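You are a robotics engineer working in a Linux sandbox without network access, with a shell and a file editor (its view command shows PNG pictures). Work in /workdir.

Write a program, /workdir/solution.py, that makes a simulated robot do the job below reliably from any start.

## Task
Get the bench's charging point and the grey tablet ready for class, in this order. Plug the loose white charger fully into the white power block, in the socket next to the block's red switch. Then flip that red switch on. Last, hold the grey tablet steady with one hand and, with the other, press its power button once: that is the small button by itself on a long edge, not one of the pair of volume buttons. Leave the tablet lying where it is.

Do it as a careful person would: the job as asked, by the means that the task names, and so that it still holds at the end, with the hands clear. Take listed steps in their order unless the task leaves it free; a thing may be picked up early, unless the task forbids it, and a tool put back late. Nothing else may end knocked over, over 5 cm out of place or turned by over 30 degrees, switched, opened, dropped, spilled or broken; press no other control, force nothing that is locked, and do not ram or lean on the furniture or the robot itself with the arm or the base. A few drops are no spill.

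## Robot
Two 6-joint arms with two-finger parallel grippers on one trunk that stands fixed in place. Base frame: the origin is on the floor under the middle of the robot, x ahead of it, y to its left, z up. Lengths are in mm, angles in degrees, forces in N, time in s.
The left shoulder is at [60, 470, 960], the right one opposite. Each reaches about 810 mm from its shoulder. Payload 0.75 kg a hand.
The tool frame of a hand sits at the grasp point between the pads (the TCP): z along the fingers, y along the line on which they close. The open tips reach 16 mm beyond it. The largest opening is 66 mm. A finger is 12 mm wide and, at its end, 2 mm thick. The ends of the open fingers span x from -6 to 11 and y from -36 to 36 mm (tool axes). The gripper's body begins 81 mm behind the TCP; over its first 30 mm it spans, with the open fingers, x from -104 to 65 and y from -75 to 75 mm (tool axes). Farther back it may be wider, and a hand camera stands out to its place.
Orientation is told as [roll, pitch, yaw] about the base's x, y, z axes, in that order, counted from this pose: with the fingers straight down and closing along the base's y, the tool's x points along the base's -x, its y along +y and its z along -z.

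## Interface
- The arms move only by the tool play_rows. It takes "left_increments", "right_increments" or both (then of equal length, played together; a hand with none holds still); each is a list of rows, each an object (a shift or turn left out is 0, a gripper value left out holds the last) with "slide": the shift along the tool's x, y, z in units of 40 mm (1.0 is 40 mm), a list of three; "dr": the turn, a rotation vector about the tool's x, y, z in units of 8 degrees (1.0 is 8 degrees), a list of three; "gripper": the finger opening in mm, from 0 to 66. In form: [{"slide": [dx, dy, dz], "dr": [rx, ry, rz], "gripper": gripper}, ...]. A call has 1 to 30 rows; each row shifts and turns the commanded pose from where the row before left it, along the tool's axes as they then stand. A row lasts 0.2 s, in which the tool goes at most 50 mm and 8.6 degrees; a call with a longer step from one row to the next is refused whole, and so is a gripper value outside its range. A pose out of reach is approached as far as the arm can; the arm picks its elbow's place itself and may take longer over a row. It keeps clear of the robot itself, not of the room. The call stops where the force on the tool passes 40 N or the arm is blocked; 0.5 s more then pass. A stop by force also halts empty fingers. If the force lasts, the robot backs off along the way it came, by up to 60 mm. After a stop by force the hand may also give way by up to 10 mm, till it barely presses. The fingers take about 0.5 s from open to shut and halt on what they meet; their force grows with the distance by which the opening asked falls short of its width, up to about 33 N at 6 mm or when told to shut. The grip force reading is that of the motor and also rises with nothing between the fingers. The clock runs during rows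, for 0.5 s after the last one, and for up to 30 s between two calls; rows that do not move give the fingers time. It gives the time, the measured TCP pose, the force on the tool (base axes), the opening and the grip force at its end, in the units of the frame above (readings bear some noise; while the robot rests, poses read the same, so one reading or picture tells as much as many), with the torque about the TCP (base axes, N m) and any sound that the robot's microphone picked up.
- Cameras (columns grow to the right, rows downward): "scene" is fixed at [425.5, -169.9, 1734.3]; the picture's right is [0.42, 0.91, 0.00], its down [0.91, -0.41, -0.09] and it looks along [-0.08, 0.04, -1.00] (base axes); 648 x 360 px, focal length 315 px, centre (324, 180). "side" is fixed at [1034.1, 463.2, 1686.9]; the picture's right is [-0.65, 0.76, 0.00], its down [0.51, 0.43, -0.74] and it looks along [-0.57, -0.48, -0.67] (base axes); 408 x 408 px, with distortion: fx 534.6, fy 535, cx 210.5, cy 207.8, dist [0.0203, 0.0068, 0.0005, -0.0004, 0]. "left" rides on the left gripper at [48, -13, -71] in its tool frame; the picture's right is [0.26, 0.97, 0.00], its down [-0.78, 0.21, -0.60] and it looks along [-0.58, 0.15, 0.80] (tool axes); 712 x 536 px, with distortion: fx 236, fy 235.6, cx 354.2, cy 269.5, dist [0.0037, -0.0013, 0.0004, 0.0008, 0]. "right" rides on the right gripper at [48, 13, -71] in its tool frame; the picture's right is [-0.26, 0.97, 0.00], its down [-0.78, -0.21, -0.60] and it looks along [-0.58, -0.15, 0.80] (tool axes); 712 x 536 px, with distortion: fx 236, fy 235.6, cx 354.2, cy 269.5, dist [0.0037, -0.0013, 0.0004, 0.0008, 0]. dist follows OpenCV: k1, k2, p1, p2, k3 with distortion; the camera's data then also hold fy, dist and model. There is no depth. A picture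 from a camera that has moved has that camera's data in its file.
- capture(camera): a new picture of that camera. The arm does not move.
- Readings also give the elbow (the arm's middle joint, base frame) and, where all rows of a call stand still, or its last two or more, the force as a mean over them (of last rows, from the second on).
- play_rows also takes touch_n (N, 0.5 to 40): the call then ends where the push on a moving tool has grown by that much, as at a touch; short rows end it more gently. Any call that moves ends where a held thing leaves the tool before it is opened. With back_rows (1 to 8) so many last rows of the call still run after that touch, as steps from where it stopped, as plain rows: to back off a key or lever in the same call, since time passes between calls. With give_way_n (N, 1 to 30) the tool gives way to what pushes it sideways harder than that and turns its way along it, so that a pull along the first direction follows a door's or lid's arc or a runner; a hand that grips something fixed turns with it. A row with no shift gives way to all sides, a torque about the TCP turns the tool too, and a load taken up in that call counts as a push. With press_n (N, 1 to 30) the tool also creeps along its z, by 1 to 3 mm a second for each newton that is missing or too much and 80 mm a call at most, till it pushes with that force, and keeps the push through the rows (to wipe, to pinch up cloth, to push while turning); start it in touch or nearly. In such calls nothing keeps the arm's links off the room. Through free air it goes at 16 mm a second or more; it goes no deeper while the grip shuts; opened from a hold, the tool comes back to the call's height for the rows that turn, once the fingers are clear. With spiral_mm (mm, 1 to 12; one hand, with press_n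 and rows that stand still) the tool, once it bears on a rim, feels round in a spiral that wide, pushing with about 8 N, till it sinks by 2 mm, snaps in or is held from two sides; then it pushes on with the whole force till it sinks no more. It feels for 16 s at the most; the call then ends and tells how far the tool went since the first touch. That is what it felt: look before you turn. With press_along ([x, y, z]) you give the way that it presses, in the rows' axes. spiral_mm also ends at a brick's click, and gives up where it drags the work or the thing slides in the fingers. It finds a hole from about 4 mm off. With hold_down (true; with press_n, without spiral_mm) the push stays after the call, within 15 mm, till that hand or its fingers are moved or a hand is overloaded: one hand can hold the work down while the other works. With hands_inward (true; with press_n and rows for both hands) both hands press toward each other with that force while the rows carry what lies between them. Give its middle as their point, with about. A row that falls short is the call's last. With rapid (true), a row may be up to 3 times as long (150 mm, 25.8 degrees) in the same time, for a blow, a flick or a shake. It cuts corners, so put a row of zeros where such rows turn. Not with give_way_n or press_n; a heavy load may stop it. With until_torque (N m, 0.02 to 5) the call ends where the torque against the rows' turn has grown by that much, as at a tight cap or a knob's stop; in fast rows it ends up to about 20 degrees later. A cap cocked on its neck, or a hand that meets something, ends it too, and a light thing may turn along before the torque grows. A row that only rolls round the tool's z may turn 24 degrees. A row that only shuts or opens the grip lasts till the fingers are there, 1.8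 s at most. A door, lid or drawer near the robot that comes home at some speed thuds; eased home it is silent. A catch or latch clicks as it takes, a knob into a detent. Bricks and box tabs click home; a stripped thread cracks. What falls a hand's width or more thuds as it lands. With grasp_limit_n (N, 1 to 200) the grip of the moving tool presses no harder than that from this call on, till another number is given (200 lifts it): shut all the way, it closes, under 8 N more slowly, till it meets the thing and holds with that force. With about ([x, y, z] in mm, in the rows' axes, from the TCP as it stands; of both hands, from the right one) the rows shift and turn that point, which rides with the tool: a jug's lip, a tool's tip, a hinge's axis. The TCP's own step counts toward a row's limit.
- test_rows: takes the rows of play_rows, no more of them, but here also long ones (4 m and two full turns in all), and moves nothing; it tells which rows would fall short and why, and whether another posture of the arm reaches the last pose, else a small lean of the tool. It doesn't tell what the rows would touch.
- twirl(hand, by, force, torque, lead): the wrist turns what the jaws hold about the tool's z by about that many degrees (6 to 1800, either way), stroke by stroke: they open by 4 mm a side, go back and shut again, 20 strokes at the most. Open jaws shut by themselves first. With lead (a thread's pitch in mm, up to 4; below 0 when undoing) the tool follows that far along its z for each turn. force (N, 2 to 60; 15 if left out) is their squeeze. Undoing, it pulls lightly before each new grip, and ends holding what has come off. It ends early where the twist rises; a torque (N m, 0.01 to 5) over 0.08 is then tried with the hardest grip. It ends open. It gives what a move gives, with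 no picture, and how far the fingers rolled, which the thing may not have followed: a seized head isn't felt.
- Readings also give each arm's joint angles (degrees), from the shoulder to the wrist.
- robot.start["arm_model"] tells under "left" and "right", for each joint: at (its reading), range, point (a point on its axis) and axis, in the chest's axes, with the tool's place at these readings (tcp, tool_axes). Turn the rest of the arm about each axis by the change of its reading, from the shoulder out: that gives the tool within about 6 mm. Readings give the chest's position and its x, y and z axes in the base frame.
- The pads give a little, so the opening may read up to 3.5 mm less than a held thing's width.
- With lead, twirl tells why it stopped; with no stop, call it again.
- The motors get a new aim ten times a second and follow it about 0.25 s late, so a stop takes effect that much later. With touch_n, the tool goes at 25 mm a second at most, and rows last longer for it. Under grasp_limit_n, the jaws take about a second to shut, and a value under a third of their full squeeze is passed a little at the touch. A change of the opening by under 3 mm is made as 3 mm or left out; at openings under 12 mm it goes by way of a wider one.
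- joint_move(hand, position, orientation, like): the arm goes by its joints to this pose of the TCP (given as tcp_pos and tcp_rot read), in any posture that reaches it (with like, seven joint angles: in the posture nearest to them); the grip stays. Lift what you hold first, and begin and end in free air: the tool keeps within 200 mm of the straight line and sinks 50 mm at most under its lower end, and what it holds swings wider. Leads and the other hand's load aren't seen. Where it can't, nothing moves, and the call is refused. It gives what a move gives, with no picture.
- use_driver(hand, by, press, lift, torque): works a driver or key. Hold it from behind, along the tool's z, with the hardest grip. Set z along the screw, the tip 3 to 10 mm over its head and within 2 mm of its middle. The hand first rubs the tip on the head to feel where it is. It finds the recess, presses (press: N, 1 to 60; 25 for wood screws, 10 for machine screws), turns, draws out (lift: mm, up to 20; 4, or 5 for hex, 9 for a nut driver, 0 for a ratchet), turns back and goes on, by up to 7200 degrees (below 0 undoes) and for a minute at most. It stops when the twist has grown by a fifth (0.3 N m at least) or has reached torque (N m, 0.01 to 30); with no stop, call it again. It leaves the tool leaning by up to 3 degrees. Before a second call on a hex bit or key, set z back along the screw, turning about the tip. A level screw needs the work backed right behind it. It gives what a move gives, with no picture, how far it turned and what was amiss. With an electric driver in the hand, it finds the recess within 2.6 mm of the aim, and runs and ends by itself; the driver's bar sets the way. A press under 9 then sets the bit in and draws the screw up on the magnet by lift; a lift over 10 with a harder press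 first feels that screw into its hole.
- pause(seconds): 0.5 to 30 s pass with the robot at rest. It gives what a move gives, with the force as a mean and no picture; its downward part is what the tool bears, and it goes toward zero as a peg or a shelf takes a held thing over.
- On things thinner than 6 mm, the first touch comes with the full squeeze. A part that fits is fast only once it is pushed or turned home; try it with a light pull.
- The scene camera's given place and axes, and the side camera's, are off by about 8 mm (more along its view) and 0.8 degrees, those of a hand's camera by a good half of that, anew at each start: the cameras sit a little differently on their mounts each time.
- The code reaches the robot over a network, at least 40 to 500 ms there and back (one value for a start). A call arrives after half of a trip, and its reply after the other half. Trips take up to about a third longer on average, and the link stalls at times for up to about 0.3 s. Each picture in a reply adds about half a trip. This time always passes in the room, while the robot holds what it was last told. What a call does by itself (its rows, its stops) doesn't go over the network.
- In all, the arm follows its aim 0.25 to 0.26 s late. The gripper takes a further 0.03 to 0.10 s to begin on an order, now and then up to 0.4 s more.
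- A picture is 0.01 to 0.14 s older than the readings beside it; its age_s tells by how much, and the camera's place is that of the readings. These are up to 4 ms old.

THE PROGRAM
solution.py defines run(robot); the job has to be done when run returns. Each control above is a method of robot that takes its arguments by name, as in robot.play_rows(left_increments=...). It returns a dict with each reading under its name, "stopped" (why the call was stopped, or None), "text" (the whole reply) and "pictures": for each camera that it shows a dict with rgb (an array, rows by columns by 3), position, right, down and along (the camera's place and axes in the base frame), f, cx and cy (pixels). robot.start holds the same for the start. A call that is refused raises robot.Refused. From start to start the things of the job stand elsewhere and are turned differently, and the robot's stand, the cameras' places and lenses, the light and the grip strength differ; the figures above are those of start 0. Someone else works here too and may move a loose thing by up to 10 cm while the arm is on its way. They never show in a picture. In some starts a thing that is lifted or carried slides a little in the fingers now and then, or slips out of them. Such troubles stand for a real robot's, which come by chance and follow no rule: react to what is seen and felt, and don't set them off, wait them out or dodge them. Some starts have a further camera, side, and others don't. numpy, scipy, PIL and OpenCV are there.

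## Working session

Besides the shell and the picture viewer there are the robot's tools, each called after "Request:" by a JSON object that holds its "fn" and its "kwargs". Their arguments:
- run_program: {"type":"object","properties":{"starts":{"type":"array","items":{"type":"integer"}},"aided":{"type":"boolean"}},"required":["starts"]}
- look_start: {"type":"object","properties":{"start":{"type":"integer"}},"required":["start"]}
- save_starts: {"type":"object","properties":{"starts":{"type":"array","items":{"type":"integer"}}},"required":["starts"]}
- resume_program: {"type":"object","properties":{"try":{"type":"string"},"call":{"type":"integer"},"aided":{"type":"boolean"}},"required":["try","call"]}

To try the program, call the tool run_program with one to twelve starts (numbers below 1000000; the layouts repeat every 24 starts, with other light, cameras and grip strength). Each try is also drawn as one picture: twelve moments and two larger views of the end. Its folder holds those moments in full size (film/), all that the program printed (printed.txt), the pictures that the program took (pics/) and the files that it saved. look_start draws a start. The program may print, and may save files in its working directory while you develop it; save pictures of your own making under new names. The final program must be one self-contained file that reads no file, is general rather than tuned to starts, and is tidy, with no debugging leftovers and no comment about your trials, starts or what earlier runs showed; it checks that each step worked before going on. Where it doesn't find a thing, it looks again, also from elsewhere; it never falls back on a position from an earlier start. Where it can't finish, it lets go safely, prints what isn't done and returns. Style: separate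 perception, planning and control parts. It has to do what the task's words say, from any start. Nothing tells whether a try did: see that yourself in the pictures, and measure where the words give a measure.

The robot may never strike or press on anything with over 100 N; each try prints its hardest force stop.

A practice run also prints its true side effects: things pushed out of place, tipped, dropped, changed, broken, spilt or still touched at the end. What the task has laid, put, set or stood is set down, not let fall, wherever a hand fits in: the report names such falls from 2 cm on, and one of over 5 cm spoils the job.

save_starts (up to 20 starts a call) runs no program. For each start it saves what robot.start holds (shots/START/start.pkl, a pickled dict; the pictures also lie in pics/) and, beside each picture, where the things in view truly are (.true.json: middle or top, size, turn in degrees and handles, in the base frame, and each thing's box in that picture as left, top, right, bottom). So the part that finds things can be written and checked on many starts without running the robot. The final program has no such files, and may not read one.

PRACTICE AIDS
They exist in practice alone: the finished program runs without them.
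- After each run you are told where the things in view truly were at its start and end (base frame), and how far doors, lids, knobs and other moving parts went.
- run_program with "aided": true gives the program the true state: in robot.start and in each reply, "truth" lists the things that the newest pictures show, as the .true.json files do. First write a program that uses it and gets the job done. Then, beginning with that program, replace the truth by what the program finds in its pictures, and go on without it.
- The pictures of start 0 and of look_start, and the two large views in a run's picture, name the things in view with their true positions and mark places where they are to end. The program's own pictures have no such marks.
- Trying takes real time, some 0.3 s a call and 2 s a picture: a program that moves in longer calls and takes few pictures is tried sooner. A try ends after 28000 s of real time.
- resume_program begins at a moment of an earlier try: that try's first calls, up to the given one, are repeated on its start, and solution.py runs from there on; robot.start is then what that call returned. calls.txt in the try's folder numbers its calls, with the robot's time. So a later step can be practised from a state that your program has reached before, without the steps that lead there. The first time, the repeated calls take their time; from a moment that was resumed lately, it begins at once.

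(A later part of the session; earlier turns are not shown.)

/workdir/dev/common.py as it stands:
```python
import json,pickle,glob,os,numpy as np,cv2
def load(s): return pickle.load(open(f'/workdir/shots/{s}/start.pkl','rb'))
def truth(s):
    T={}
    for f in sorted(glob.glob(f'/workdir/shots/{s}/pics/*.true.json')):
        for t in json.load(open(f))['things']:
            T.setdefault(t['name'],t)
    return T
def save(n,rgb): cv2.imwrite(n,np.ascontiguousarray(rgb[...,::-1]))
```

```bash
cd /workdir; cat src/m_plan.py src/p_control.py
```

```text
# ======================================================================================
# Planning
# ======================================================================================

class Kinematics:
    """One arm's joints, from the model that the robot hands over at the start."""

    JOINTS = [0, 1, 3, 4, 5, 6]

    def __init__(self, start, hand):
        model = start["arm_model"][hand]
        chest = frame(start["chest position"], np.array(start["chest axes"]).T)
        self.zero = np.array(model["at"])[self.JOINTS]
        self.limits = np.array(model["range"])[self.JOINTS]
        self.points = place(chest, np.array(model["point"])[self.JOINTS])
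        axes = unit(np.array(model["axis"])[self.JOINTS] @ chest[:3, :3].T)
        self.axes, self.crosses = axes, np.cross(np.eye(3), axes[:, None])
        self.tool = chest @ frame(model["tcp"], Rotation.from_matrix(np.array(model["tool_axes"]).T).as_matrix())
        self.shoulder = self.points[1]

    def links(self, joints):
        """For each joint, how far all that follows it has moved from its place at the start."""
        moved, links = np.eye(4), []
        for angle, cross, point in zip(np.radians(joints - self.zero), self.crosses, self.points):
            rotation = np.eye(3) + np.sin(angle) * cross + (1 - np.cos(angle)) * cross @ cross
            moved = moved @ frame(point - rotation @ point, rotation)
            links.append(moved)
        return np.array(links)

    def forward(self, joints):
        return self.links(joints)[-1] @ self.tool

    def solve(self, pose, joints):
        """The joint angles near the given ones that reach the pose, or None."""
        joints, lever = np.array(joints, float), 200.0
        for _ in range(40):
            links = self.links(joints)
            tool = links[-1] @ self.tool
            twist = Rotation.from_matrix(pose[:3, :3] @ tool[:3, :3].T).as_rotvec()
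            error = np.r_[pose[:3, 3] - tool[:3, 3], lever * twist]
            if norm(error) < 0.02:
                return joints
            axes = np.einsum("nij,nj->ni", links[:, :3, :3], self.axes)
            points = np.einsum("nij,nj->ni", links[:, :3, :3], self.points) + links[:, :3, 3]
            slopes = np.hstack([np.cross(axes, tool[:3, 3] - points), lever * axes]).T
            change = np.degrees(np.linalg.solve(slopes.T @ slopes + 9 * np.eye(6), slopes.T @ error))
            joints += change * min(1.0, 15.0 / np.abs(change).max())
        return None

    def margin(self, joints):
        """Degrees left to the nearest joint limit, a straight elbow or a straight wrist."""
        if joints is None:
            return -1.0
        return min((joints - self.limits[:, 0]).min(), (self.limits[:, 1] - joints).min(),
                   joints[2] - 16.0, joints[4] - 8.0)

    def posture(self, pose):
        """The joint angles at a pose, with the elbow up and the forearm not rolled over."""
        wrist = place(pose, [0, 0, -200.0]) - self.shoulder
        joints = np.array([heading(wrist) * np.sign(self.axes[0, 2]), 35.0, 75.0, 0.0, 70.0, 0.0])
        twist = inv(self.forward(joints)) @ pose
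        joints[5] = heading(twist[:3, 0]) * np.sign(self.axes[5] @ self.tool[:3, 2])
        joints = self.solve(pose, joints)
        if joints is not None:
            joints[5] = (joints[5] + 180) % 360 - 180
        return joints


class JointOffsets:
    """How far the joints truly stand from their readings, learnt from things that are seen to stand level."""

    def __init__(self, kinematics):
        self.kinematics = kinematics
        self.values = np.zeros(6)
        self.doubt = np.diag(np.array([1.0, 0.5, 0.8, 3.0, 2.0, 2.5]) ** 2)

    def learn(self, readings, relative, spread, height):
        """Take in the pose of a level thing relative to the tool, with its spread and its known height."""
        def miss(values):
            pose = self.kinematics.forward(readings + values) @ relative
            return np.r_[np.degrees(pose[2, :2]), pose[2, 3] - height]

        error = miss(self.values)
        slopes = np.column_stack([(miss(self.values + 0.01 * axis) - error) / 0.01 for axis in np.eye(6)])
        noise = np.diag((1.5 * spread[[4, 3, 2]]) ** 2 + np.array([0.5, 0.5, 5.0]) ** 2)
        gain = self.doubt @ slopes.T @ inv(slopes @ self.doubt @ slopes.T + noise)
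        self.values = self.values - gain @ error
        self.doubt = self.doubt - gain @ slopes @ self.doubt


def hand_axes(yaw, lean=0.0):
    """Fingers down and leaning toward the yaw direction, with the camera behind and below them."""
    return turn(Z, yaw) @ turn(Y, -lean) @ FINGERS_DOWN


def route(kinematics, joints, target, stride):
    """Joint angles, one set a row, that take the tool along a straight line to the target, or None."""
    start = kinematics.forward(joints)
    distance, angle = gap(start, target)
    goal = kinematics.solve(target, joints) if angle < 20 and distance < 120 else kinematics.posture(target)
    if goal is None:
        return None
    count = int(max(distance / stride, angle / 6.0, np.abs(goal - joints).max() / 7.0)) + 1
    path = []
    for share in np.arange(1, count + 1) / count:
        blend = joints + share * (goal - joints)
        pose = kinematics.forward(blend)
        pose[:3, 3] = start[:3, 3] + share * (target[:3, 3] - start[:3, 3])
        solved = kinematics.solve(pose, blend)
        path.append(solved if kinematics.margin(solved) > -4 and np.abs(solved - blend).max() < 45 else blend)
    return path


# The open hand's bulk in the tool's axes, as balls (middle and radius).
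HAND = np.array([(x, y, 16, 2) for x in (-6, 11) for y in (-36, 36)] + [(0, y, -50, 22) for y in (-48, 48)]
                + [(x, y, -96, 18) for x in (-25, 25) for y in (-62, 62)] + [(48, y, -71, 24) for y in (-13, 13)]
                + [(-80, y, -100, 30) for y in (-12, 12)] + [(0, 0, z, 50) for z in (-150, -200)], float)
# The same bulk, more roughly, for keeping the two hands apart.
HAND_BALLS = np.array([(-80.0, 0, -100, 32), (0, -50, -96, 34), (0, 0, -96, 34), (0, 50, -96, 34), (0, 0, -150, 45)])
OPEN = 66.0
PADS = np.array([3.3, 0.0, 10.0])
TIP_LOWER, TIP_UPPER = FINGER_TIP * [1, 0, 1]
STAND_FRONT, STAND_TOP = 185.0, 835.0


def hand_clearance(tool, floor):
    """How far the hand stays above a level and from the robot's stand."""
    points = place(tool, HAND[:, :3])
    to_stand = norm(np.maximum(points[:, ::2] - [STAND_FRONT, STAND_TOP], 0), axis=1)
    return (np.minimum(points[:, 2] - floor, to_stand) - HAND[:, 3]).min()


def hand_gap(tool, other):
    centres, radii = HAND_BALLS[:, :3], HAND_BALLS[:, 3]
    return (norm(place(tool, centres)[:, None] - place(other, centres), axis=2) - radii - radii[:, None]).min()


def with_point_at(axes, point, where):
    """The tool pose with these axes that brings a point of the hand to a place."""
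    return frame(where - axes @ point, axes)


def backed(tool, distance, rise=0.0):
    return shifted(tool @ frame([0, 0, -distance]), rise * Z)


def best_of(options):
    """The plan with the highest merit among (merit, plan) pairs, or None."""
    return max(options, key=lambda option: option[0], default=(0, None))[1]


def ease(kinematics, poses):
    """The smallest joint margin over some poses."""
    return min(kinematics.margin(kinematics.posture(pose)) for pose in poses)


def plan_view(kinematics, point, distance, yaw=None, lean=10.0):
    """A tool pose, as near to the wished yaw and lean as can be, whose camera sees a point from a distance."""
    outward = heading(point - kinematics.shoulder)
    options = []
    for swing, extra in product((0, -20, 20, -40, 40), (0, 10, 20, 30)):
        axes = hand_axes((outward if yaw is None else yaw) + swing, lean + extra)
        tool = with_point_at(axes, np.array([48.0, 0, -71]) + distance * unit([-0.16, 0, 1]), point)
        margin = ease(kinematics, [tool])
        if margin > 0 and hand_clearance(tool, BENCH + 80) > 15:
            options.append((min(margin, 8) - 0.1 * (abs(swing) + extra), tool))
    return best_of(options)


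def pivoting(start, end, point):
    """Poses from one to the other, between which a point of the hand keeps to a straight line."""
    twist = step_between(start, end)[3:]
    count = int(norm(twist) / 7) + 1
    return [with_point_at(start[:3, :3] @ turn(twist, share), point,
                          (1 - share) * place(start, point) + share * place(end, point))
            for share in np.arange(1, count + 1) / count]


def side_grasp(lean=40.0, skew=0.0):
    """The tool's pose on the charger, with the pads on its broad sides and the camera away from the lead."""
    return with_point_at(hand_axes(180 + skew, lean), PADS, -4 * Z)


def squared(hold):
    """The charger's pose in the hand once the pads lie flat on two of its faces."""
    across = hold[:3, np.abs(hold[1, :3]).argmax()]
    twist = np.cross(across * np.sign(across[1]), Y)
    return frame(hold[:3, 3] * [1, 0, 1], turn(unit(twist), np.degrees(np.arcsin(norm(twist)))) @ hold[:3, :3])


def entry_pose(block, yaw, sway):
    """The charger with its pins' tips at the holes, leaning toward the switch's end of the block."""
    return block @ frame(rotation=turn(Y, -sway) @ turn(Z, yaw)) @ frame(-PIN_TIPS)


def plan_sway(kinematics, block, yaw, tool, least=0.0):
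    """The least lean of the held charger with which the arm has reach to spare at the socket, or None."""
    for sway in np.arange(least, 10.1, 1.0):
        entry = entry_pose(block, yaw, sway) @ tool
        if ease(kinematics, [shifted(entry, -13 * Z), shifted(entry, 35 * Z)]) > 4.5:
            return sway
    return None


def plan_grasp(kinematics, charger):
    """The tool's pose on the charger with which to take it, or None."""
    options = []
    for lean, skew in product(range(-40, 45, 5), (0, -7, 7, -14, 14)):
        pick = charger @ side_grasp(lean, skew)
        clearance = min(hand_clearance(pose, BENCH) for pose in (pick, backed(pick, 65, 15)))
        margin = ease(kinematics, [pick, backed(pick, 65, 15), backed(pick, 0, 70)]) if clearance > 6 else -1.0
        if margin > 0:
            merit = min(margin, 8) + 0.4 * min(clearance, 20) + 0.1 * lean - 0.3 * abs(skew)
            options.append((merit, side_grasp(lean, skew)))
    return best_of(options)


def plan_rest(kinematics, overview, block, yaw, tool):
    """A free place beyond the block's end where the charger can stand while the hand shifts its grasp, or None."""
    points = place(block, list(product((-230, -260, -290), (-15, 10, 35, 60), [0])))
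    options = []
    for point, room in zip(points, free_room(overview, points)):
        rest = levelled(block) @ frame(rotation=turn(Z, yaw))
        rest[:3, 3] = point[0], point[1], BENCH - PIN_TIPS[2]
        margin = ease(kinematics, [rest @ tool, backed(rest @ tool, 0, 70), rest @ side_grasp()])
        if margin > 0:
            options.append((min(margin, 12) + 0.3 * min(room, 70), rest))
    return best_of(options)


def plan_poke(kinematics, point, tip, yaw, lean, swings=(0,), sways=(0, -8, 8, -16, 16), other_hand=None):
    """A tool pose that has a point of the fingertips at a place, with about this yaw and lean, or None."""
    options = []
    for extra, swing, sway in product((0, -4, 4, 8, 12), swings, sways):
        tool = with_point_at(turn(Z, yaw + swing) @ turn(X, sway) @ hand_axes(0, lean + extra), tip, point)
        room = 30.0 if other_hand is None else min(hand_gap(tool, other_hand), 30.0)
        margin = ease(kinematics, [tool, backed(tool, 0, 60)]) if room > 12 else -1.0
        if margin > 0:
            merit = min(margin, 12) + 0.3 * room - 0.4 * abs(extra) - 0.15 * abs(sway) - 0.1 * abs(swing)
            options.append((merit, tool))
    return best_of(options)


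def plan_stroke(kinematics, point, inward):
    """The level shift that goes 1 mm inward at a point, if it can be along the swing of the first joint.

    That joint has little friction and keeps the height, so that the finger does not bounce on a button.
    """
    swing = np.cross(Z, point - kinematics.points[0])
    stroke = swing if abs(unit(swing) @ inward) > 0.42 else inward * [1, 1, 0]
    return stroke / (stroke @ inward)


# ======================================================================================
# Control
# ======================================================================================

class Trouble(Exception):
    """A step could not be done."""


class Arm:
    """One arm with its gripper and camera."""

    # Friction lets each joint rest this far to either side of its command.
    PLAY = np.array([0.15, 1.2, 0.4, 0.3, 0.35, 0.3])
    # The slack that is left when a stop has set the command to the measured pose.
    SLACK_AFTER_STOP = np.array([0.0, 0.9, 0.0, 0.0, 0.0, 0.0])

    def __init__(self, robot, hand):
        self.robot, self.hand = robot, hand
        self.kinematics = Kinematics(robot.start, hand)
        self.offsets = JointOffsets(self.kinematics)
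        self.slack, self.heard = np.zeros(6), []
        self.read(robot.start)
        self.stated_mount = self.mount = inv(self.pose) @ View(robot.start["pictures"][hand]).pose
        self.mount_support = 0.55

    def read(self, reply):
        self.reply = reply
        rotation = Rotation.from_euler("xyz", reply[self.hand + "_tcp_rot"], degrees=True).as_matrix()
        rough = np.array(reply[self.hand + "_joint angles"])[Kinematics.JOINTS]
        exact = self.kinematics.solve(frame(reply[self.hand + "_tcp_pos"], rotation @ FINGERS_DOWN), rough)
        self.joints = rough if exact is None else exact
        self.force = np.array(reply[self.hand + "_ft_force"])
        self.opening = reply[self.hand + "_width"]
        self.listen(reply)

    def listen(self, reply):
        self.heard += [sound.strip() for sound in (reply.get("heard") or "").split(",") if sound]

    @property
    def pose(self):
        """Where the tool truly is, as far as is known."""
        return self.kinematics.forward(self.joints + self.offsets.values)

    def play(self, rows, **options):
        """Play any number of rows; gives the reason of a stop, or None."""
        for first in range(0, len(rows), 30):
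            self.read(self.robot.play_rows(**{self.hand + "_increments": rows[first:first + 30]}, **options))
            if self.reply["stopped"]:
                self.slack = self.SLACK_AFTER_STOP
                break
        return self.reply["stopped"]

    @staticmethod
    def rows_through(poses):
        rows = []
        for start, end in zip(poses, poses[1:]):
            step = step_between(start, end)
            count = int(max(norm(step[:3]) / 45.0, norm(step[3:]) / 8.0)) + 1
            for done in range(count):
                slide = turn(step[3:], -done / count) @ step[:3]
                rows.append({"slide": (slide / count / 40).tolist(), "dr": (step[3:] / count / 8).tolist()})
        return rows

    def follow(self, path, **options):
        """Play a path of joint readings, with the commands leading each joint by its friction."""
        slack = self.slack
        aims = [self.joints + slack]
        for before, after in zip([self.joints] + path, path):
            needed = np.clip(slack + 8 * (after - before), -self.PLAY, self.PLAY)
            if len(path) > 1 and np.abs(needed - slack).max() > 0.8:
                aims.append(before + needed)
            slack = needed
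            aims.append(after + slack)
        limits = self.kinematics.limits
        aims = np.clip(aims, limits[:, 0] + 1, limits[:, 1] - 1)
        stopped = self.play(self.rows_through([self.kinematics.forward(aim) for aim in aims]), **options)
        if not stopped:
            self.slack = np.clip(aims[-1] - self.joints, -self.PLAY, self.PLAY)
        return stopped

    def path_through(self, targets, stride):
        path = [self.joints + self.offsets.values]
        for target in targets:
            stretch = route(self.kinematics, path[-1], target, stride)
            if stretch is None:
                raise Trouble(f"the {self.hand} hand cannot reach {target[:3, 3].round()}")
            path += stretch
        return [joints - self.offsets.values for joints in path[1:]]

    def move(self, *targets, stride=35.0, within=None):
        """Go through some poses; with a tolerance, correct until the readings are that near to the last.

        Gives false where the arm was stopped on its way.
        """
        for _ in range(4):
            if self.follow(self.path_through(targets, stride)):
                return False
            targets = targets[-1:]
            distance, angle = gap(self.pose, targets[0])
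            if within is None or (distance < within and angle < max(within, 0.8)):
                break
        return True

    def reach(self, target, **options):
        """Go to a pose through free air, where friction in a stretched arm may still trip a stop."""
        if not any(self.move(target, **options) for _ in range(3)):
            raise Trouble(f"the {self.hand} arm is blocked")

    def rise(self, height):
        """Go straight up until the tool is at least this high, drawing in where the reach is short."""
        inward = unit((self.kinematics.shoulder - self.pose[:3, 3]) * [1, 1, 0])
        lift = height - self.pose[2, 3]
        for draw in (0, 15, 30, 60) if lift > 3 else ():
            target = shifted(self.pose, lift * Z + draw * inward)
            if draw == 60 or ease(self.kinematics, [target]) > 0:
                return self.reach(target, stride=25.0)

    def travel(self, target, height=BENCH + 130, within=None):
        """Go to a pose, passing over the things on the bench."""
        self.rise(height)
        above = shifted(target, max(height - target[2, 3], 0) * Z)
        if above[2, 3] > target[2, 3] + 3:
            self.reach(above)
        self.reach(target, within=within)

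    def bear_down(self, force, seconds, shift=np.zeros(3), wrist=0.65, **options):
        """Creep down until the tool pushes with a force; the first second also shifts it.

        The shoulder and the wrist give, so the command has to swing about both, or the tool would skid.
        """
        axes, lever = self.pose[:3, :3], self.pose[:3, 3] - self.kinematics.shoulder
        direction = unit(unit(np.cross(np.cross(Z, lever), lever)) + wrist * (axes[2, 2] * axes[:, 2] - Z))
        aim = self.path_through([shifted(self.pose, 5 * direction)], 35.0)[-1]
        slack = np.clip(8 * (aim - self.joints), -self.PLAY, self.PLAY)
        rows = [{"slide": (shift @ axes / 200).tolist()}] * 5 + [{}] * round(seconds * 5 - 5)
        stopped = self.play(rows, press_n=force, press_along=(direction @ axes).tolist(), **options)
        if not stopped:
            self.slack = slack
        return stopped

    def ease_off(self):
        self.bear_down(1.0, 2.4)

    def push_until_snap(self, rocks):
        """Push down, rocking the tool by these shifts until a snap is heard, then a little longer."""
        for shift in [np.zeros(3), *rocks]:
            where=self.pose[:3,3] #D
            stopped = self.bear_down(22.0, 3.0, shift)
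            say(self,'push %s moved %s'%(shift,self.pose[:3,3]-where)) #D
            if stopped:
                return
            if "snap" in self.heard:
                break
        if not self.bear_down(22.0, 1.4):
            self.ease_off()

    def tap(self, start, shift, stride, dwell=1):
        """Push in from a pose and come straight back; gives the sounds heard."""
        self.heard = []
        deepest = shifted(start, shift)
        if self.follow(self.path_through([deepest] * (1 + dwell) + [start], stride)):
            self.move(start, stride=stride)
        return self.heard

    def relax(self):
        """Take the lead out of the commands, so that the joints neither creep nor jump on."""
        if not self.play(self.rows_through([self.kinematics.forward(self.joints + lead) for lead in (self.slack, 0)])):
            self.slack = np.zeros(6)

    def sweep(self, shift, stride):
        """Shift the tool a little, by the first joint alone where that goes the right way."""
        path = self.path_through([shifted(self.pose, shift)], stride)
        if abs(unit(shift) @ unit((self.pose[:3, 3] - self.kinematics.points[0]) * [1, 1, 0])) < 0.1:
            path = [np.r_[joints[0], self.joints[1:]] for joints in path]
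        return self.follow(path)

    def grip(self, opening):
        if abs(opening - self.opening) > 1:
            self.play([{"gripper": float(opening)}, {}])

    def look(self, calibrate=False):
        """A picture from the hand; with calibrate, the open fingers in it tell where the camera really sits."""
        reply = self.robot.capture(camera=self.hand)
        self.listen(reply)
        view = View(reply["pictures"][self.hand], self.stated_mount)
        if calibrate and self.opening > OPEN - 1 and self.mount_support < 0.9:
            fit = fit_model(view, finger_model(self.opening), np.eye(4), [4, 4, 5, 0.4, 0.4, 0.4])
            if fit.support > self.mount_support:
                self.mount, self.mount_support = inv(fit.pose) @ self.stated_mount, fit.support
        view.pose, view.blockers = self.pose @ self.mount, finger_solids(self.pose, self.opening)
        return view

    def learn(self, fit, height):
        """Better the joint offsets from a thing just seen standing level; gives its corrected pose."""
        relative = inv(self.pose) @ fit.pose
        self.offsets.learn(self.joints, relative, fit.spread, height)
        return self.pose @ relative

    def park(self):
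        """Go to the arm's own side, out of the fixed cameras' sight of the bench."""
        self.travel(frame([330, 0.85 * self.kinematics.shoulder[1], BENCH + 270], hand_axes(0)))
```

```bash
cd /workdir; cat dev/e23.py dev/e5.py dev/rec.py dev/mk.sh dev/brief.sh dev/ends.py dev/show.py dev/mkres.py; cat runs/046_start0/notes.txt | cut -c1-250; ls runs/046_start0 runs/046_start0/pics
```

```text
def run(robot):
    robot=Rec(robot); job=Job(robot); job.left.park(); job.right.park()
    try:
        presser,holder,button=job.find_button(); lit=screen_is_lit(presser.look(),job.tablet); lying=job.tablet
        presser.park(); held=job.hold_tablet(holder,button)
        for k in range(6):
            was=lit; job.tablet=lying
            ok=job.press_button(presser,holder,button,lambda: screen_is_lit(holder.look(),held)!=was)
            lit=was!=ok
            robot.truth={}; robot.capture(camera='scene'); t=robot.truth.get('tablet',{})
            print(k,ok,presser.heard,holder.heard,t.get('centre'),t.get('yaw'))
        job.clear_hands()
    except Trouble as t: print('TROUBLE',t)
    finally: dump()

_run=run
def run(robot):
    robot=Rec(robot)
    try: _run(robot)
    except Trouble as t: note('TROUBLE',t); print('TROUBLE',t)
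    finally: dump()
_look=Arm.look
def _l(self,*a,**k):
    v=_look(self,*a,**k); tag('look',hand=self.hand,pose=v.pose,tool=self.pose,opening=self.opening); return v
Arm.look=_l
_fit=fit_model
def fit_model(view,model,prior,sigma,*a,**k):
    f=_fit(view,model,prior,sigma,*a,**k); tag('fit',model=model.__qualname__.split('.')[0],prior=prior,sigma=sigma,fit=tuple(f),view=view.pose); return f

import pickle as _pk, time as _tm
np.set_printoptions(precision=2,suppress=True,linewidth=200)
LOG=[]; _NOTES=[]
def note(*a):
    _NOTES.append(' '.join(str(x) for x in a)); open('notes.txt','a').write(_NOTES[-1]+'\n')
class Rec:
    def __init__(s,r): s._r=r; s.truth={}; s.n=0; s.start=r.start; s.Refused=r.Refused; LOG.append(('start',r.start))
    def __getattr__(s,n):
        def f(**k):
            o=getattr(s._r,n)(**k); o['args']=k; LOG.append((n,o)); s.n=len(LOG)-1
            if o.get('truth'): s.truth={**getattr(s,'truth',{}),**{t['name']:t for t in o['truth'][::-1]}}
            return o
        return f
def dump():
    for n,o in LOG:
        for p in o.get('pictures',{}).values():
            if not isinstance(p['rgb'],bytes): p['rgb']=cv2.imencode('.webp',np.ascontiguousarray(p['rgb'][...,::-1]),[cv2.IMWRITE_WEBP_QUALITY,101])[1].tobytes()
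    _pk.dump(LOG,open('log.pkl','wb'))
def tag(name,**k): LOG.append(('tag',dict(name=name,**k)))
def say(arm,t=''):
    o=arm.reply; extra=[l for l in o['text'].split('\n') if not l.startswith(('left','right','chest','clock'))]
    note(len([1 for n,_ in LOG if n not in('tag','start')]),t,'t',o['clock'],arm.pose[:3,3],'q',arm.joints.round(1),'F',arm.force,'w',arm.opening,o[arm.hand+'_gripper_force'],extra or '')

_follow=Arm.follow
def _f(self,path,**k):
    q0,s0=self.joints.copy(),self.slack.copy(); r=_follow(self,path,**k); tag('follow',hand=self.hand,q0=q0,s0=s0,goal=path[-1],q=self.joints.copy(),slack=self.slack.copy(),n=len(path),k=k); return r
Arm.follow=_f
#!/bin/bash
cd /workdir; cat src/[a-y]_*.py dev/rec.py dev/$1 > solution.py; python3 -m py_compile solution.py
#!/bin/bash
# brief.sh run-prefix pattern
for d in /workdir/runs/$1*; do echo "== $(basename $d)"; grep -E "$2" $d/notes.txt | sed -E "s/'name': 'charger', //; s/'size': \[[^]]*\], //; s/np.float64//g; s/ q \[[^]]*\]//; s/  +/ /g; s/'stops so far[^']*',? ?//; s/; the commanded pose is now the measured one//; s/\(the readings are from after the stop\)//; s/stopped in row [0-9]+ \([a-z]+ hand\): //" | cut -c1-${3:-190}; done
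"""ends.py prefix : last film frame and last hand picture of each run"""
from show import *
import os
ims=[]
for d in sorted(sum((glob.glob('/workdir/runs/'+a+'*') for a in sys.argv[1:] if a[0]!='-'),[])):
    f=sorted(glob.glob(d+'/film/*.png'))[-1]; im=cv2.imread(f)[...,::-1]; im=cv2.resize(im,(432,240),interpolation=cv2.INTER_AREA)
    if '-h' in sys.argv:
        l=looks(os.path.basename(d))[-1]; im=np.vstack([im,cv2.resize(l['view'].rgb,(432,325),interpolation=cv2.INTER_AREA)])
    ims.append(label(np.ascontiguousarray(im),os.path.basename(d)))
grid(ims,3)
"""show.py run idx... : overlay of the fits made on each hand picture"""
import sys; sys.path.insert(0,'/workdir/dev')
from lib import *
def looks(run):
    L=getlog(run); out=[]; last=None
    for n,o in L:
        if n=='capture': last=o
        elif n=='tag' and o['name']=='look':
            p=dict(last['pictures'][o['hand']]); 
            if isinstance(p['rgb'],bytes): p['rgb']=cv2.imdecode(np.frombuffer(p['rgb'],np.uint8),1)[...,::-1].copy()
            v=View(p,o['pose'],finger_solids(o['tool'],o['opening'])); out.append(dict(view=v,tool=o['tool'],opening=o['opening'],fits=[],reply=last,hand=o['hand']))
        elif n=='tag' and o['name']=='fit' and out: out[-1]['fits'].append(o)
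    return out
MODELS=dict(charger_model=charger_model,block_model=block_model(),tablet_model=tablet_model,rocker_model=rocker_model(-12))
if __name__=='__main__':
    LK=looks(sys.argv[1])
    if len(sys.argv)==2:
        for i,l in enumerate(LK): print(i,l['hand'],l['opening'],[(f['model'][:4],round(f['fit'][1],2)) for f in l['fits']])
        sys.exit()
    ims=[]
    for i in map(int,sys.argv[2:]):
        l=LK[i]; im=l['view'].rgb.copy(); 
        best={}
        for f in l['fits']:
            if f['model'] in MODELS and (f['model'] not in best or f['fit'][1]>best[f['model']]['fit'][1]): best[f['model']]=f
        for f in best.values(): draw(l['view'],MODELS[f['model']],f['fit'][0],im)
        ims.append(label(im,f"{i} {[(m[:4],round(f['fit'][1],2)) for m,f in best.items()]}"))
    grid(ims,2 if len(ims)>1 else 1)
"""mkres.py run call exp.py : solution.py for a resumed experiment, with the job's state rebuilt"""
from lib import *
L=getlog(sys.argv[1]); st=L[0][1]; call=int(sys.argv[2])
S={k:st[k] for k in ('arm_model','chest position','chest axes')}
class R: start=st
for h in ('left','right'):
    p=st['pictures'][h]; p['rgb']=np.zeros((4,4,3),np.uint8)
arms={h:Arm(R,h) for h in ('left','right')}; n=-1; state={}
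for name,o in L:
    if name!='tag':
        n+=1
        if n>call: break
        if 'right_tcp_pos' in o: last=o
    elif o['name']=='look':
        a=arms[o['hand']]; a.read(last); a.offsets.values=a.kinematics.solve(o['tool'],a.joints)-a.joints; a.mount=inv(o['tool'])@o['pose']
    elif o['name']=='follow': arms[o['hand']].slack=o['slack']
    elif o['name']=='fit' and o['fit'][1]>0.55:
        key={'together':'tablet','tablet_model':'tablet','block_model':'block','charger_model':'charger'}.get(o['model'])
        if key: state[key]=o['fit'][0].tolist()
A={h:dict(offsets=a.offsets.values.tolist(),mount=a.mount.tolist(),stated=a.stated_mount.tolist(),slack=np.array(a.slack).tolist()) for h,a in arms.items()}
src=''.join(open(f).read() for f in sorted(glob.glob('/workdir/src/[a-y]_*.py')))+open('/workdir/dev/rec.py').read()
src+='\nSTART=%r\nARMS=%r\nSTATE=%r\n'%(S,A,state)+'''
def revive(robot):
    job=Job.__new__(Job); job.robot=robot; job.overview=job.block=job.charger=job.tablet=job.hold=None; job.yaw=-90.; job.sway=0.
    for hand,d in ARMS.items():
        a=Arm.__new__(Arm); a.robot,a.hand=robot,hand; a.kinematics=Kinematics(START,hand); a.offsets=JointOffsets(a.kinematics)
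        a.offsets.values=np.array(d['offsets']); a.offsets.doubt*=0.2; a.mount=np.array(d['mount']); a.stated_mount=np.array(d['stated']); a.mount_support=1.0
        a.slack,a.heard=np.array(d['slack']),[]; a.read(robot.start); setattr(job,hand,a)
    for k,v in STATE.items(): setattr(job,k,np.array(v))
    robot.start.setdefault("pictures",{})
    return job
def blue(robot):
    o=robot.capture(camera='right'); r=o['pictures']['right']['rgb'].astype(int)
    return int(((r[...,2]-r[...,0]>70)&(r[...,1]-r[...,0]>40)).mean()*1000)
'''+open('/workdir/dev/'+sys.argv[3]).read()
open('/workdir/solution.py','w').write(src)
  button (0.75, 180, array([-3.35,  3.11, -1.98, -0.47,  0.61,  0.72])) None
  button (0.99, 185, array([ 2.86,  1.51, -1.1 ,  0.22, -0.14, -0.21])) None
  button (0.77, 182, array([-2.79,  2.66, -1.95, -0.41,  0.76,  1.02])) None
  button (0.98, 182, array([ 3.47,  2.31, -1.15,  0.11, -0.04, -0.22])) None
runs/046_start0:
calls.txt
film
film.png
log.pkl
notes.txt
pics
printed.txt
solution.py

runs/046_start0/pics:
000_left.json
000_left.png
000_right.json
000_right.png
000_scene.json
000_scene.png
000_side.json
000_side.png
005_scene.json
005_scene.png
006_side.json
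006_side.png
009_right.json
009_right.png
011_right.json
011_right.png
017_left.json
017_left.png
020_left.json
020_left.png
024_right.json
024_right.png
027_right.json
027_right.png
032_left.json
032_left.png
035_left.json
035_left.png
```

```bash
cd /workdir; python3 - <<'E'
import cv2,numpy as np
a=[cv2.imread(f'runs/046_start0/pics/{n}.png') for n in ('009_right','011_right','020_left','027_right')]
cv2.imwrite('dev/a.png',np.vstack([np.hstack(a[:2]),np.hstack(a[2:])]))
E
cat dev/lib.py | head -50
```

```text
import glob,pickle,json,sys
for _f in sorted(glob.glob('/workdir/src/[a-y]_*.py')): exec(compile(open(_f).read(),_f,'exec'),globals())
from common import load,truth,save
from vis0 import pics,getlog
np.set_printoptions(precision=2,suppress=True,linewidth=200)
def toolpose(o,h): return frame(o[h+'_tcp_pos'],Rotation.from_euler('xyz',o[h+'_tcp_rot'],degrees=True).as_matrix()@FINGERS_DOWN)
def draw(view,model,pose,im=None,k=1,col=(0,255,0)):
    if im is None: im=cv2.resize(view.rgb,None,fx=k,fy=k,interpolation=cv2.INTER_CUBIC)
    e=visible_edges(view,model,pose); P=place(pose,e.point); u=(view.project(P)+.5)*k-.5; n=view.outward(P,e.along@pose[:3,:3].T)
    for a,b in zip(u,n): cv2.line(im,tuple((a*16).astype(int)),tuple(((a+b*4)*16).astype(int)),col,1,cv2.LINE_AA,4)
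    return im
def crop(im,c,w,h,k=1): return cv2.getRectSubPix(im,(w,h),(float(c[0]*k),float(c[1]*k)))
def grid(ims,cols,name='/workdir/dev/a.png'):
    ims=list(ims)
    while len(ims)%cols: ims.append(ims[0]*0)
    save(name,np.vstack([np.hstack(ims[i:i+cols]) for i in range(0,len(ims),cols)]))
def label(im,t): cv2.putText(im,str(t),(3,14),0,.45,(0,0,0),3);cv2.putText(im,str(t),(3,14),0,.45,(255,255,0),1); return im
```

View /workdir/dev/a.png

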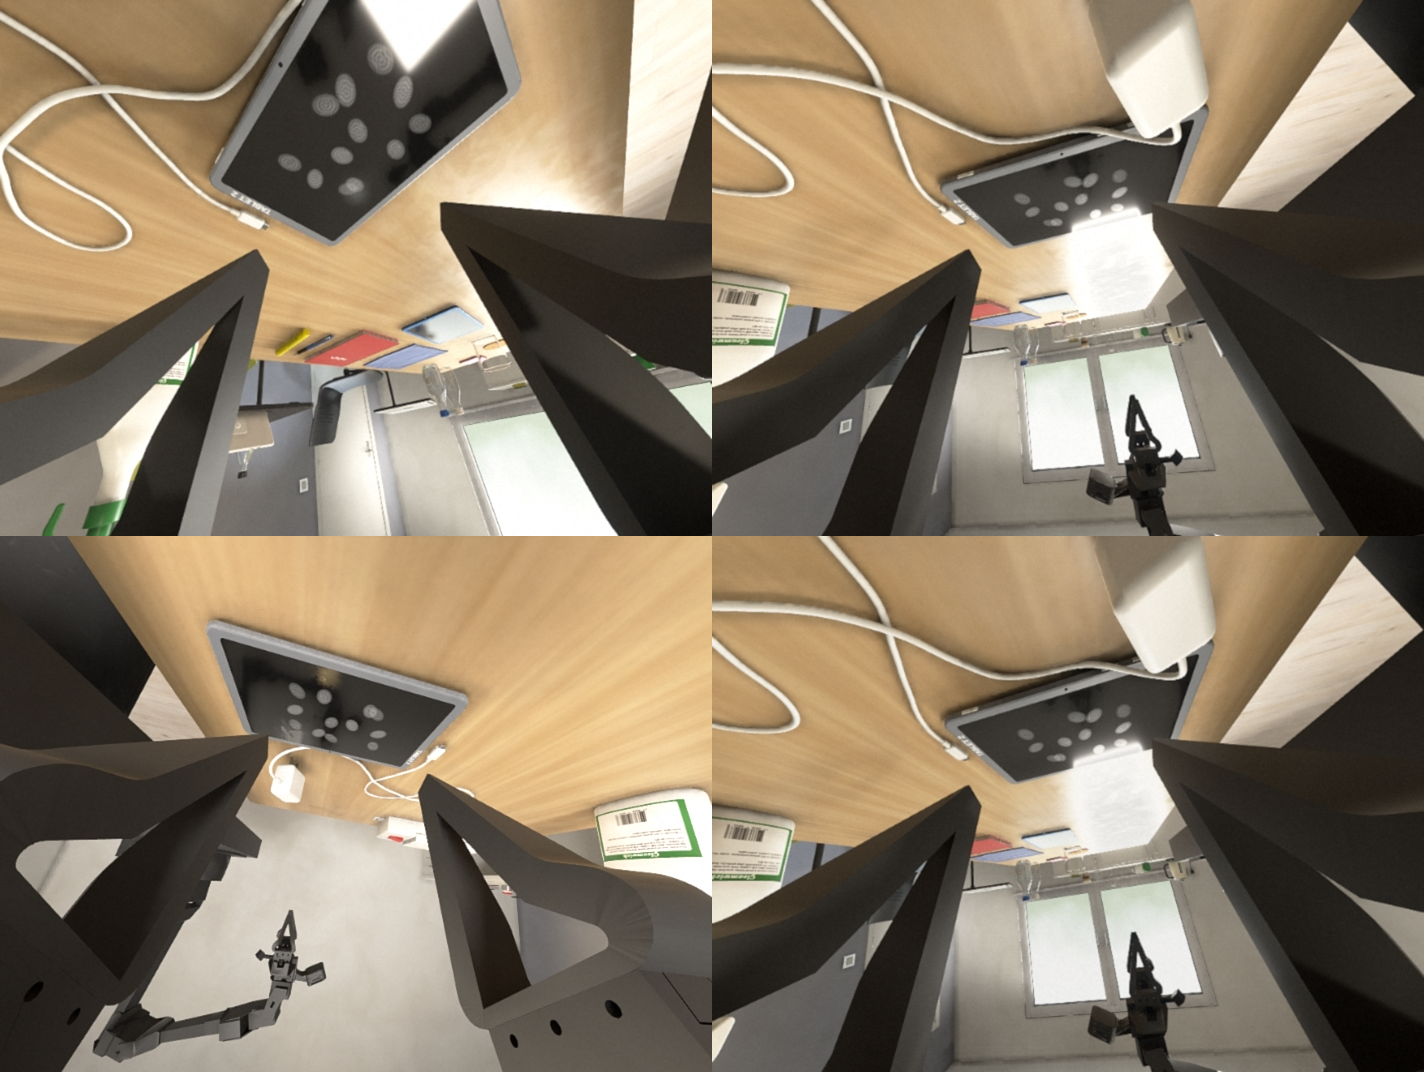

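```bash
cd /workdir; dev/mk.sh e5.py && echo ok
```

```text
ok
```

Request:
{"fn": "run_program", "kwargs": {"starts": [106,107,108,109], "aided": true}}

```text
start 106: the program ran to its end; ended at 405 s after 222 calls; force stops 0; side effects: none; picture: runs/047_start106/film.png
truly, at the start (base frame, mm): charger middle [367.0, 49.0, 736.0], turned 112.0 degrees; desk socket middle [627.0, -185.0, 746.0], turned -90.0 degrees; power block switch middle [547.0, -180.0, 748.0], turned to -12.0 degrees (shut -12.0, open 12.0); tablet middle [340.0, 170.0, 710.0], turned 90.0 degrees; grey tablet power button middle [418.0, 102.0, 712.0], slid to -0.0 (shut 0.0, open 0.0); grey tablet volume down button middle [306.0, 102.0, 712.0], slid to -0.0 (shut 0.0, open 0.0); charging plug middle [465.0, 151.0, 708.0], turned 0.0 degrees; charging lead middle [539.0, 4.0, 711.0]; spray bottle trigger middle [780.0, 113.0, 930.0], turned to -0.0 degrees (shut 0.0, open 20.0)
truly, at the end (base frame, mm): charger middle [627.0, -185.0, 771.0], turned -90.0 degrees; desk socket middle [627.0, -185.0, 746.0], turned -90.0 degrees; power block switch middle [547.0, -180.0, 748.0], turned to 12.0 degrees (shut -12.0, open 12.0); tablet middle [344.0, 174.0, 710.0], turned 89.0 degrees; charging plug middle [465.0, 151.0, 708.0], turned -2.0 degrees
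truly, parts that move: power block switch turns from -12 (shut) to 12 (open) degrees: -12 at the start, -12 to 12 on the way, 12 at the end; grey tablet power button slides from 0 (shut) to 0 (open) mm: -0 at the start, -0 to -0 on the way, -0 at the end; grey tablet volume down button slides from 0 (shut) to 0 (open) mm: -0 at the start, -0 to -0 on the way, -0 at the end; spray bottle trigger turns from 0 (shut) to 20 (open) degrees: -0 at the start, -0 to -0 on the way, -0 at the end; grey tablet volume up button slides from 0 (shut) to 0 (open) mm: -0 at the start, -0 to -0 on the way, -0 at the end

start 107: the program ran to its end; ended at 429 s after 226 calls; force stops 1, the hardest at 40 N; side effects: none; picture: runs/047_start107/film.png
truly, at the start (base frame, mm): charger middle [352.0, 5.0, 736.0], turned -53.0 degrees; desk socket middle [627.0, -185.0, 746.0], turned -90.0 degrees; power block switch middle [547.0, -180.0, 748.0], turned to -12.0 degrees (shut -12.0, open 12.0); tablet middle [340.0, 170.0, 710.0], turned 90.0 degrees; grey tablet volume down button middle [306.0, 102.0, 712.0], slid to -0.0 (shut 0.0, open 0.0); grey tablet volume up button middle [284.0, 102.0, 712.0], slid to -0.0 (shut 0.0, open 0.0); charging plug middle [465.0, 151.0, 708.0], turned 0.0 degrees; charging lead middle [490.0, 25.0, 711.0]
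truly, at the end (base frame, mm): charger middle [627.0, -185.0, 770.0], turned -90.0 degrees; desk socket middle [627.0, -185.0, 746.0], turned -90.0 degrees; power block switch middle [547.0, -180.0, 748.0], turned to 12.0 degrees (shut -12.0, open 12.0); tablet middle [341.0, 169.0, 710.0], turned 84.0 degrees; charging plug middle [465.0, 151.0, 708.0], turned 0.0 degrees; tablet middle [510.0, 665.0, 710.0], turned 176.0 degrees
truly, parts that move: power block switch turns from -12 (shut) to 12 (open) degrees: -12 at the start, -12 to 12 on the way, 12 at the end; grey tablet volume down button slides from 0 (shut) to 0 (open) mm: -0 at the start, -0 to -0 on the way, -0 at the end; grey tablet volume up button slides from 0 (shut) to 0 (open) mm: -0 at the start, -0 to -0 on the way, -0 at the end; spray bottle trigger turns from 0 (shut) to 20 (open) degrees: -0 at the start, -0 to -0 on the way, -0 at the end; grey tablet power button slides from 0 (shut) to 0 (open) mm: -0 at the start, -0 to -0 on the way, -0 at the end
TROUBLE the power button was not pressed

start 108: the program ran to its end; ended at 276 s after 186 calls; force stops 0; side effects: none; picture: runs/047_start108/film.png
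truly, at the start (base frame, mm): charger middle [320.0, 6.0, 736.0], turned 78.0 degrees; desk socket middle [627.0, -185.0, 746.0], turned -90.0 degrees; power block switch middle [547.0, -180.0, 748.0], turned to -12.0 degrees (shut -12.0, open 12.0); tablet middle [340.0, 170.0, 710.0], turned 90.0 degrees; grey tablet power button middle [418.0, 102.0, 712.0], slid to -0.0 (shut 0.0, open 0.0); charging plug middle [465.0, 151.0, 708.0], turned 0.0 degrees; charging lead middle [484.0, -35.0, 710.0]; spray bottle trigger middle [780.0, 113.0, 930.0], turned to -0.0 degrees (shut 0.0, open 20.0); spray bottle middle [780.0, 150.0, 840.0], turned 90.0 degrees
truly, at the end (base frame, mm): charger middle [627.0, -185.0, 771.0], turned -90.0 degrees; desk socket middle [627.0, -185.0, 746.0], turned -90.0 degrees; power block switch middle [547.0, -180.0, 748.0], turned to 11.9 degrees (shut -12.0, open 12.0); tablet middle [340.0, 171.0, 710.0], turned 88.0 degrees; charging plug middle [465.0, 151.0, 708.0], turned -1.0 degrees; tablet middle [510.0, 665.0, 710.0], turned 176.0 degrees
truly, parts that move: power block switch turns from -12 (shut) to 12 (open) degrees: -12 at the start, -12 to 11.9 on the way, 11.9 at the end; grey tablet power button slides from 0 (shut) to 0 (open) mm: -0 at the start, -0 to 0.3 on the way, -0 at the end; spray bottle trigger turns from 0 (shut) to 20 (open) degrees: -0 at the start, -0 to -0 on the way, -0 at the end; grey tablet volume up button slides from 0 (shut) to 0 (open) mm: -0 at the start, -0 to -0 on the way, -0 at the end; grey tablet volume down button slides from 0 (shut) to 0 (open) mm: -0 at the start, -0 to -0 on the way, -0 at the end

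start 109: the program ran to its end; ended at 292 s after 198 calls; force stops 0; side effects: none; picture: runs/047_start109/film.png
truly, at the start (base frame, mm): charger middle [331.0, -30.0, 736.0], turned 69.0 degrees; desk socket middle [577.0, -235.0, 746.0], turned -90.0 degrees; power block switch middle [497.0, -230.0, 748.0], turned to -12.0 degrees (shut -12.0, open 12.0); tablet middle [290.0, 120.0, 710.0], turned 90.0 degrees; grey tablet power button middle [368.0, 52.0, 712.0], slid to -0.0 (shut 0.0, open 0.0); charging plug middle [415.0, 101.0, 708.0], turned 0.0 degrees; charging lead middle [465.0, -73.0, 710.0]; spray bottle trigger middle [730.0, 63.0, 930.0], turned to -0.0 degrees (shut 0.0, open 20.0); spray bottle middle [730.0, 100.0, 840.0], turned 90.0 degrees
truly, at the end (base frame, mm): charger middle [577.0, -235.0, 771.0], turned -90.0 degrees; desk socket middle [577.0, -235.0, 746.0], turned -90.0 degrees; power block switch middle [497.0, -230.0, 748.0], turned to 11.9 degrees (shut -12.0, open 12.0); tablet middle [292.0, 117.0, 710.0], turned 88.0 degrees; tablet middle [460.0, 615.0, 710.0], turned 176.0 degrees; charging plug middle [415.0, 101.0, 708.0], turned 0.0 degrees; highlighter middle [671.0, 315.0, 713.0], turned 95.0 degrees; pen middle [680.0, 375.0, 710.0], turned -4.0 degrees
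truly, parts that move: power block switch turns from -12 (shut) to 12 (open) degrees: -12 at the start, -12 to 11.9 on the way, 11.9 at the end; grey tablet power button slides from 0 (shut) to 0 (open) mm: -0 at the start, -0 to -0 on the way, -0 at the end; spray bottle trigger turns from 0 (shut) to 20 (open) degrees: -0 at the start, -0 to -0 on the way, -0 at the end; grey tablet volume down button slides from 0 (shut) to 0 (open) mm: -0 at the start, -0 to -0 on the way, -0 at the end; grey tablet volume up button slides from 0 (shut) to 0 (open) mm: -0 at the start, -0 to -0 on the way, -0 at the end
```

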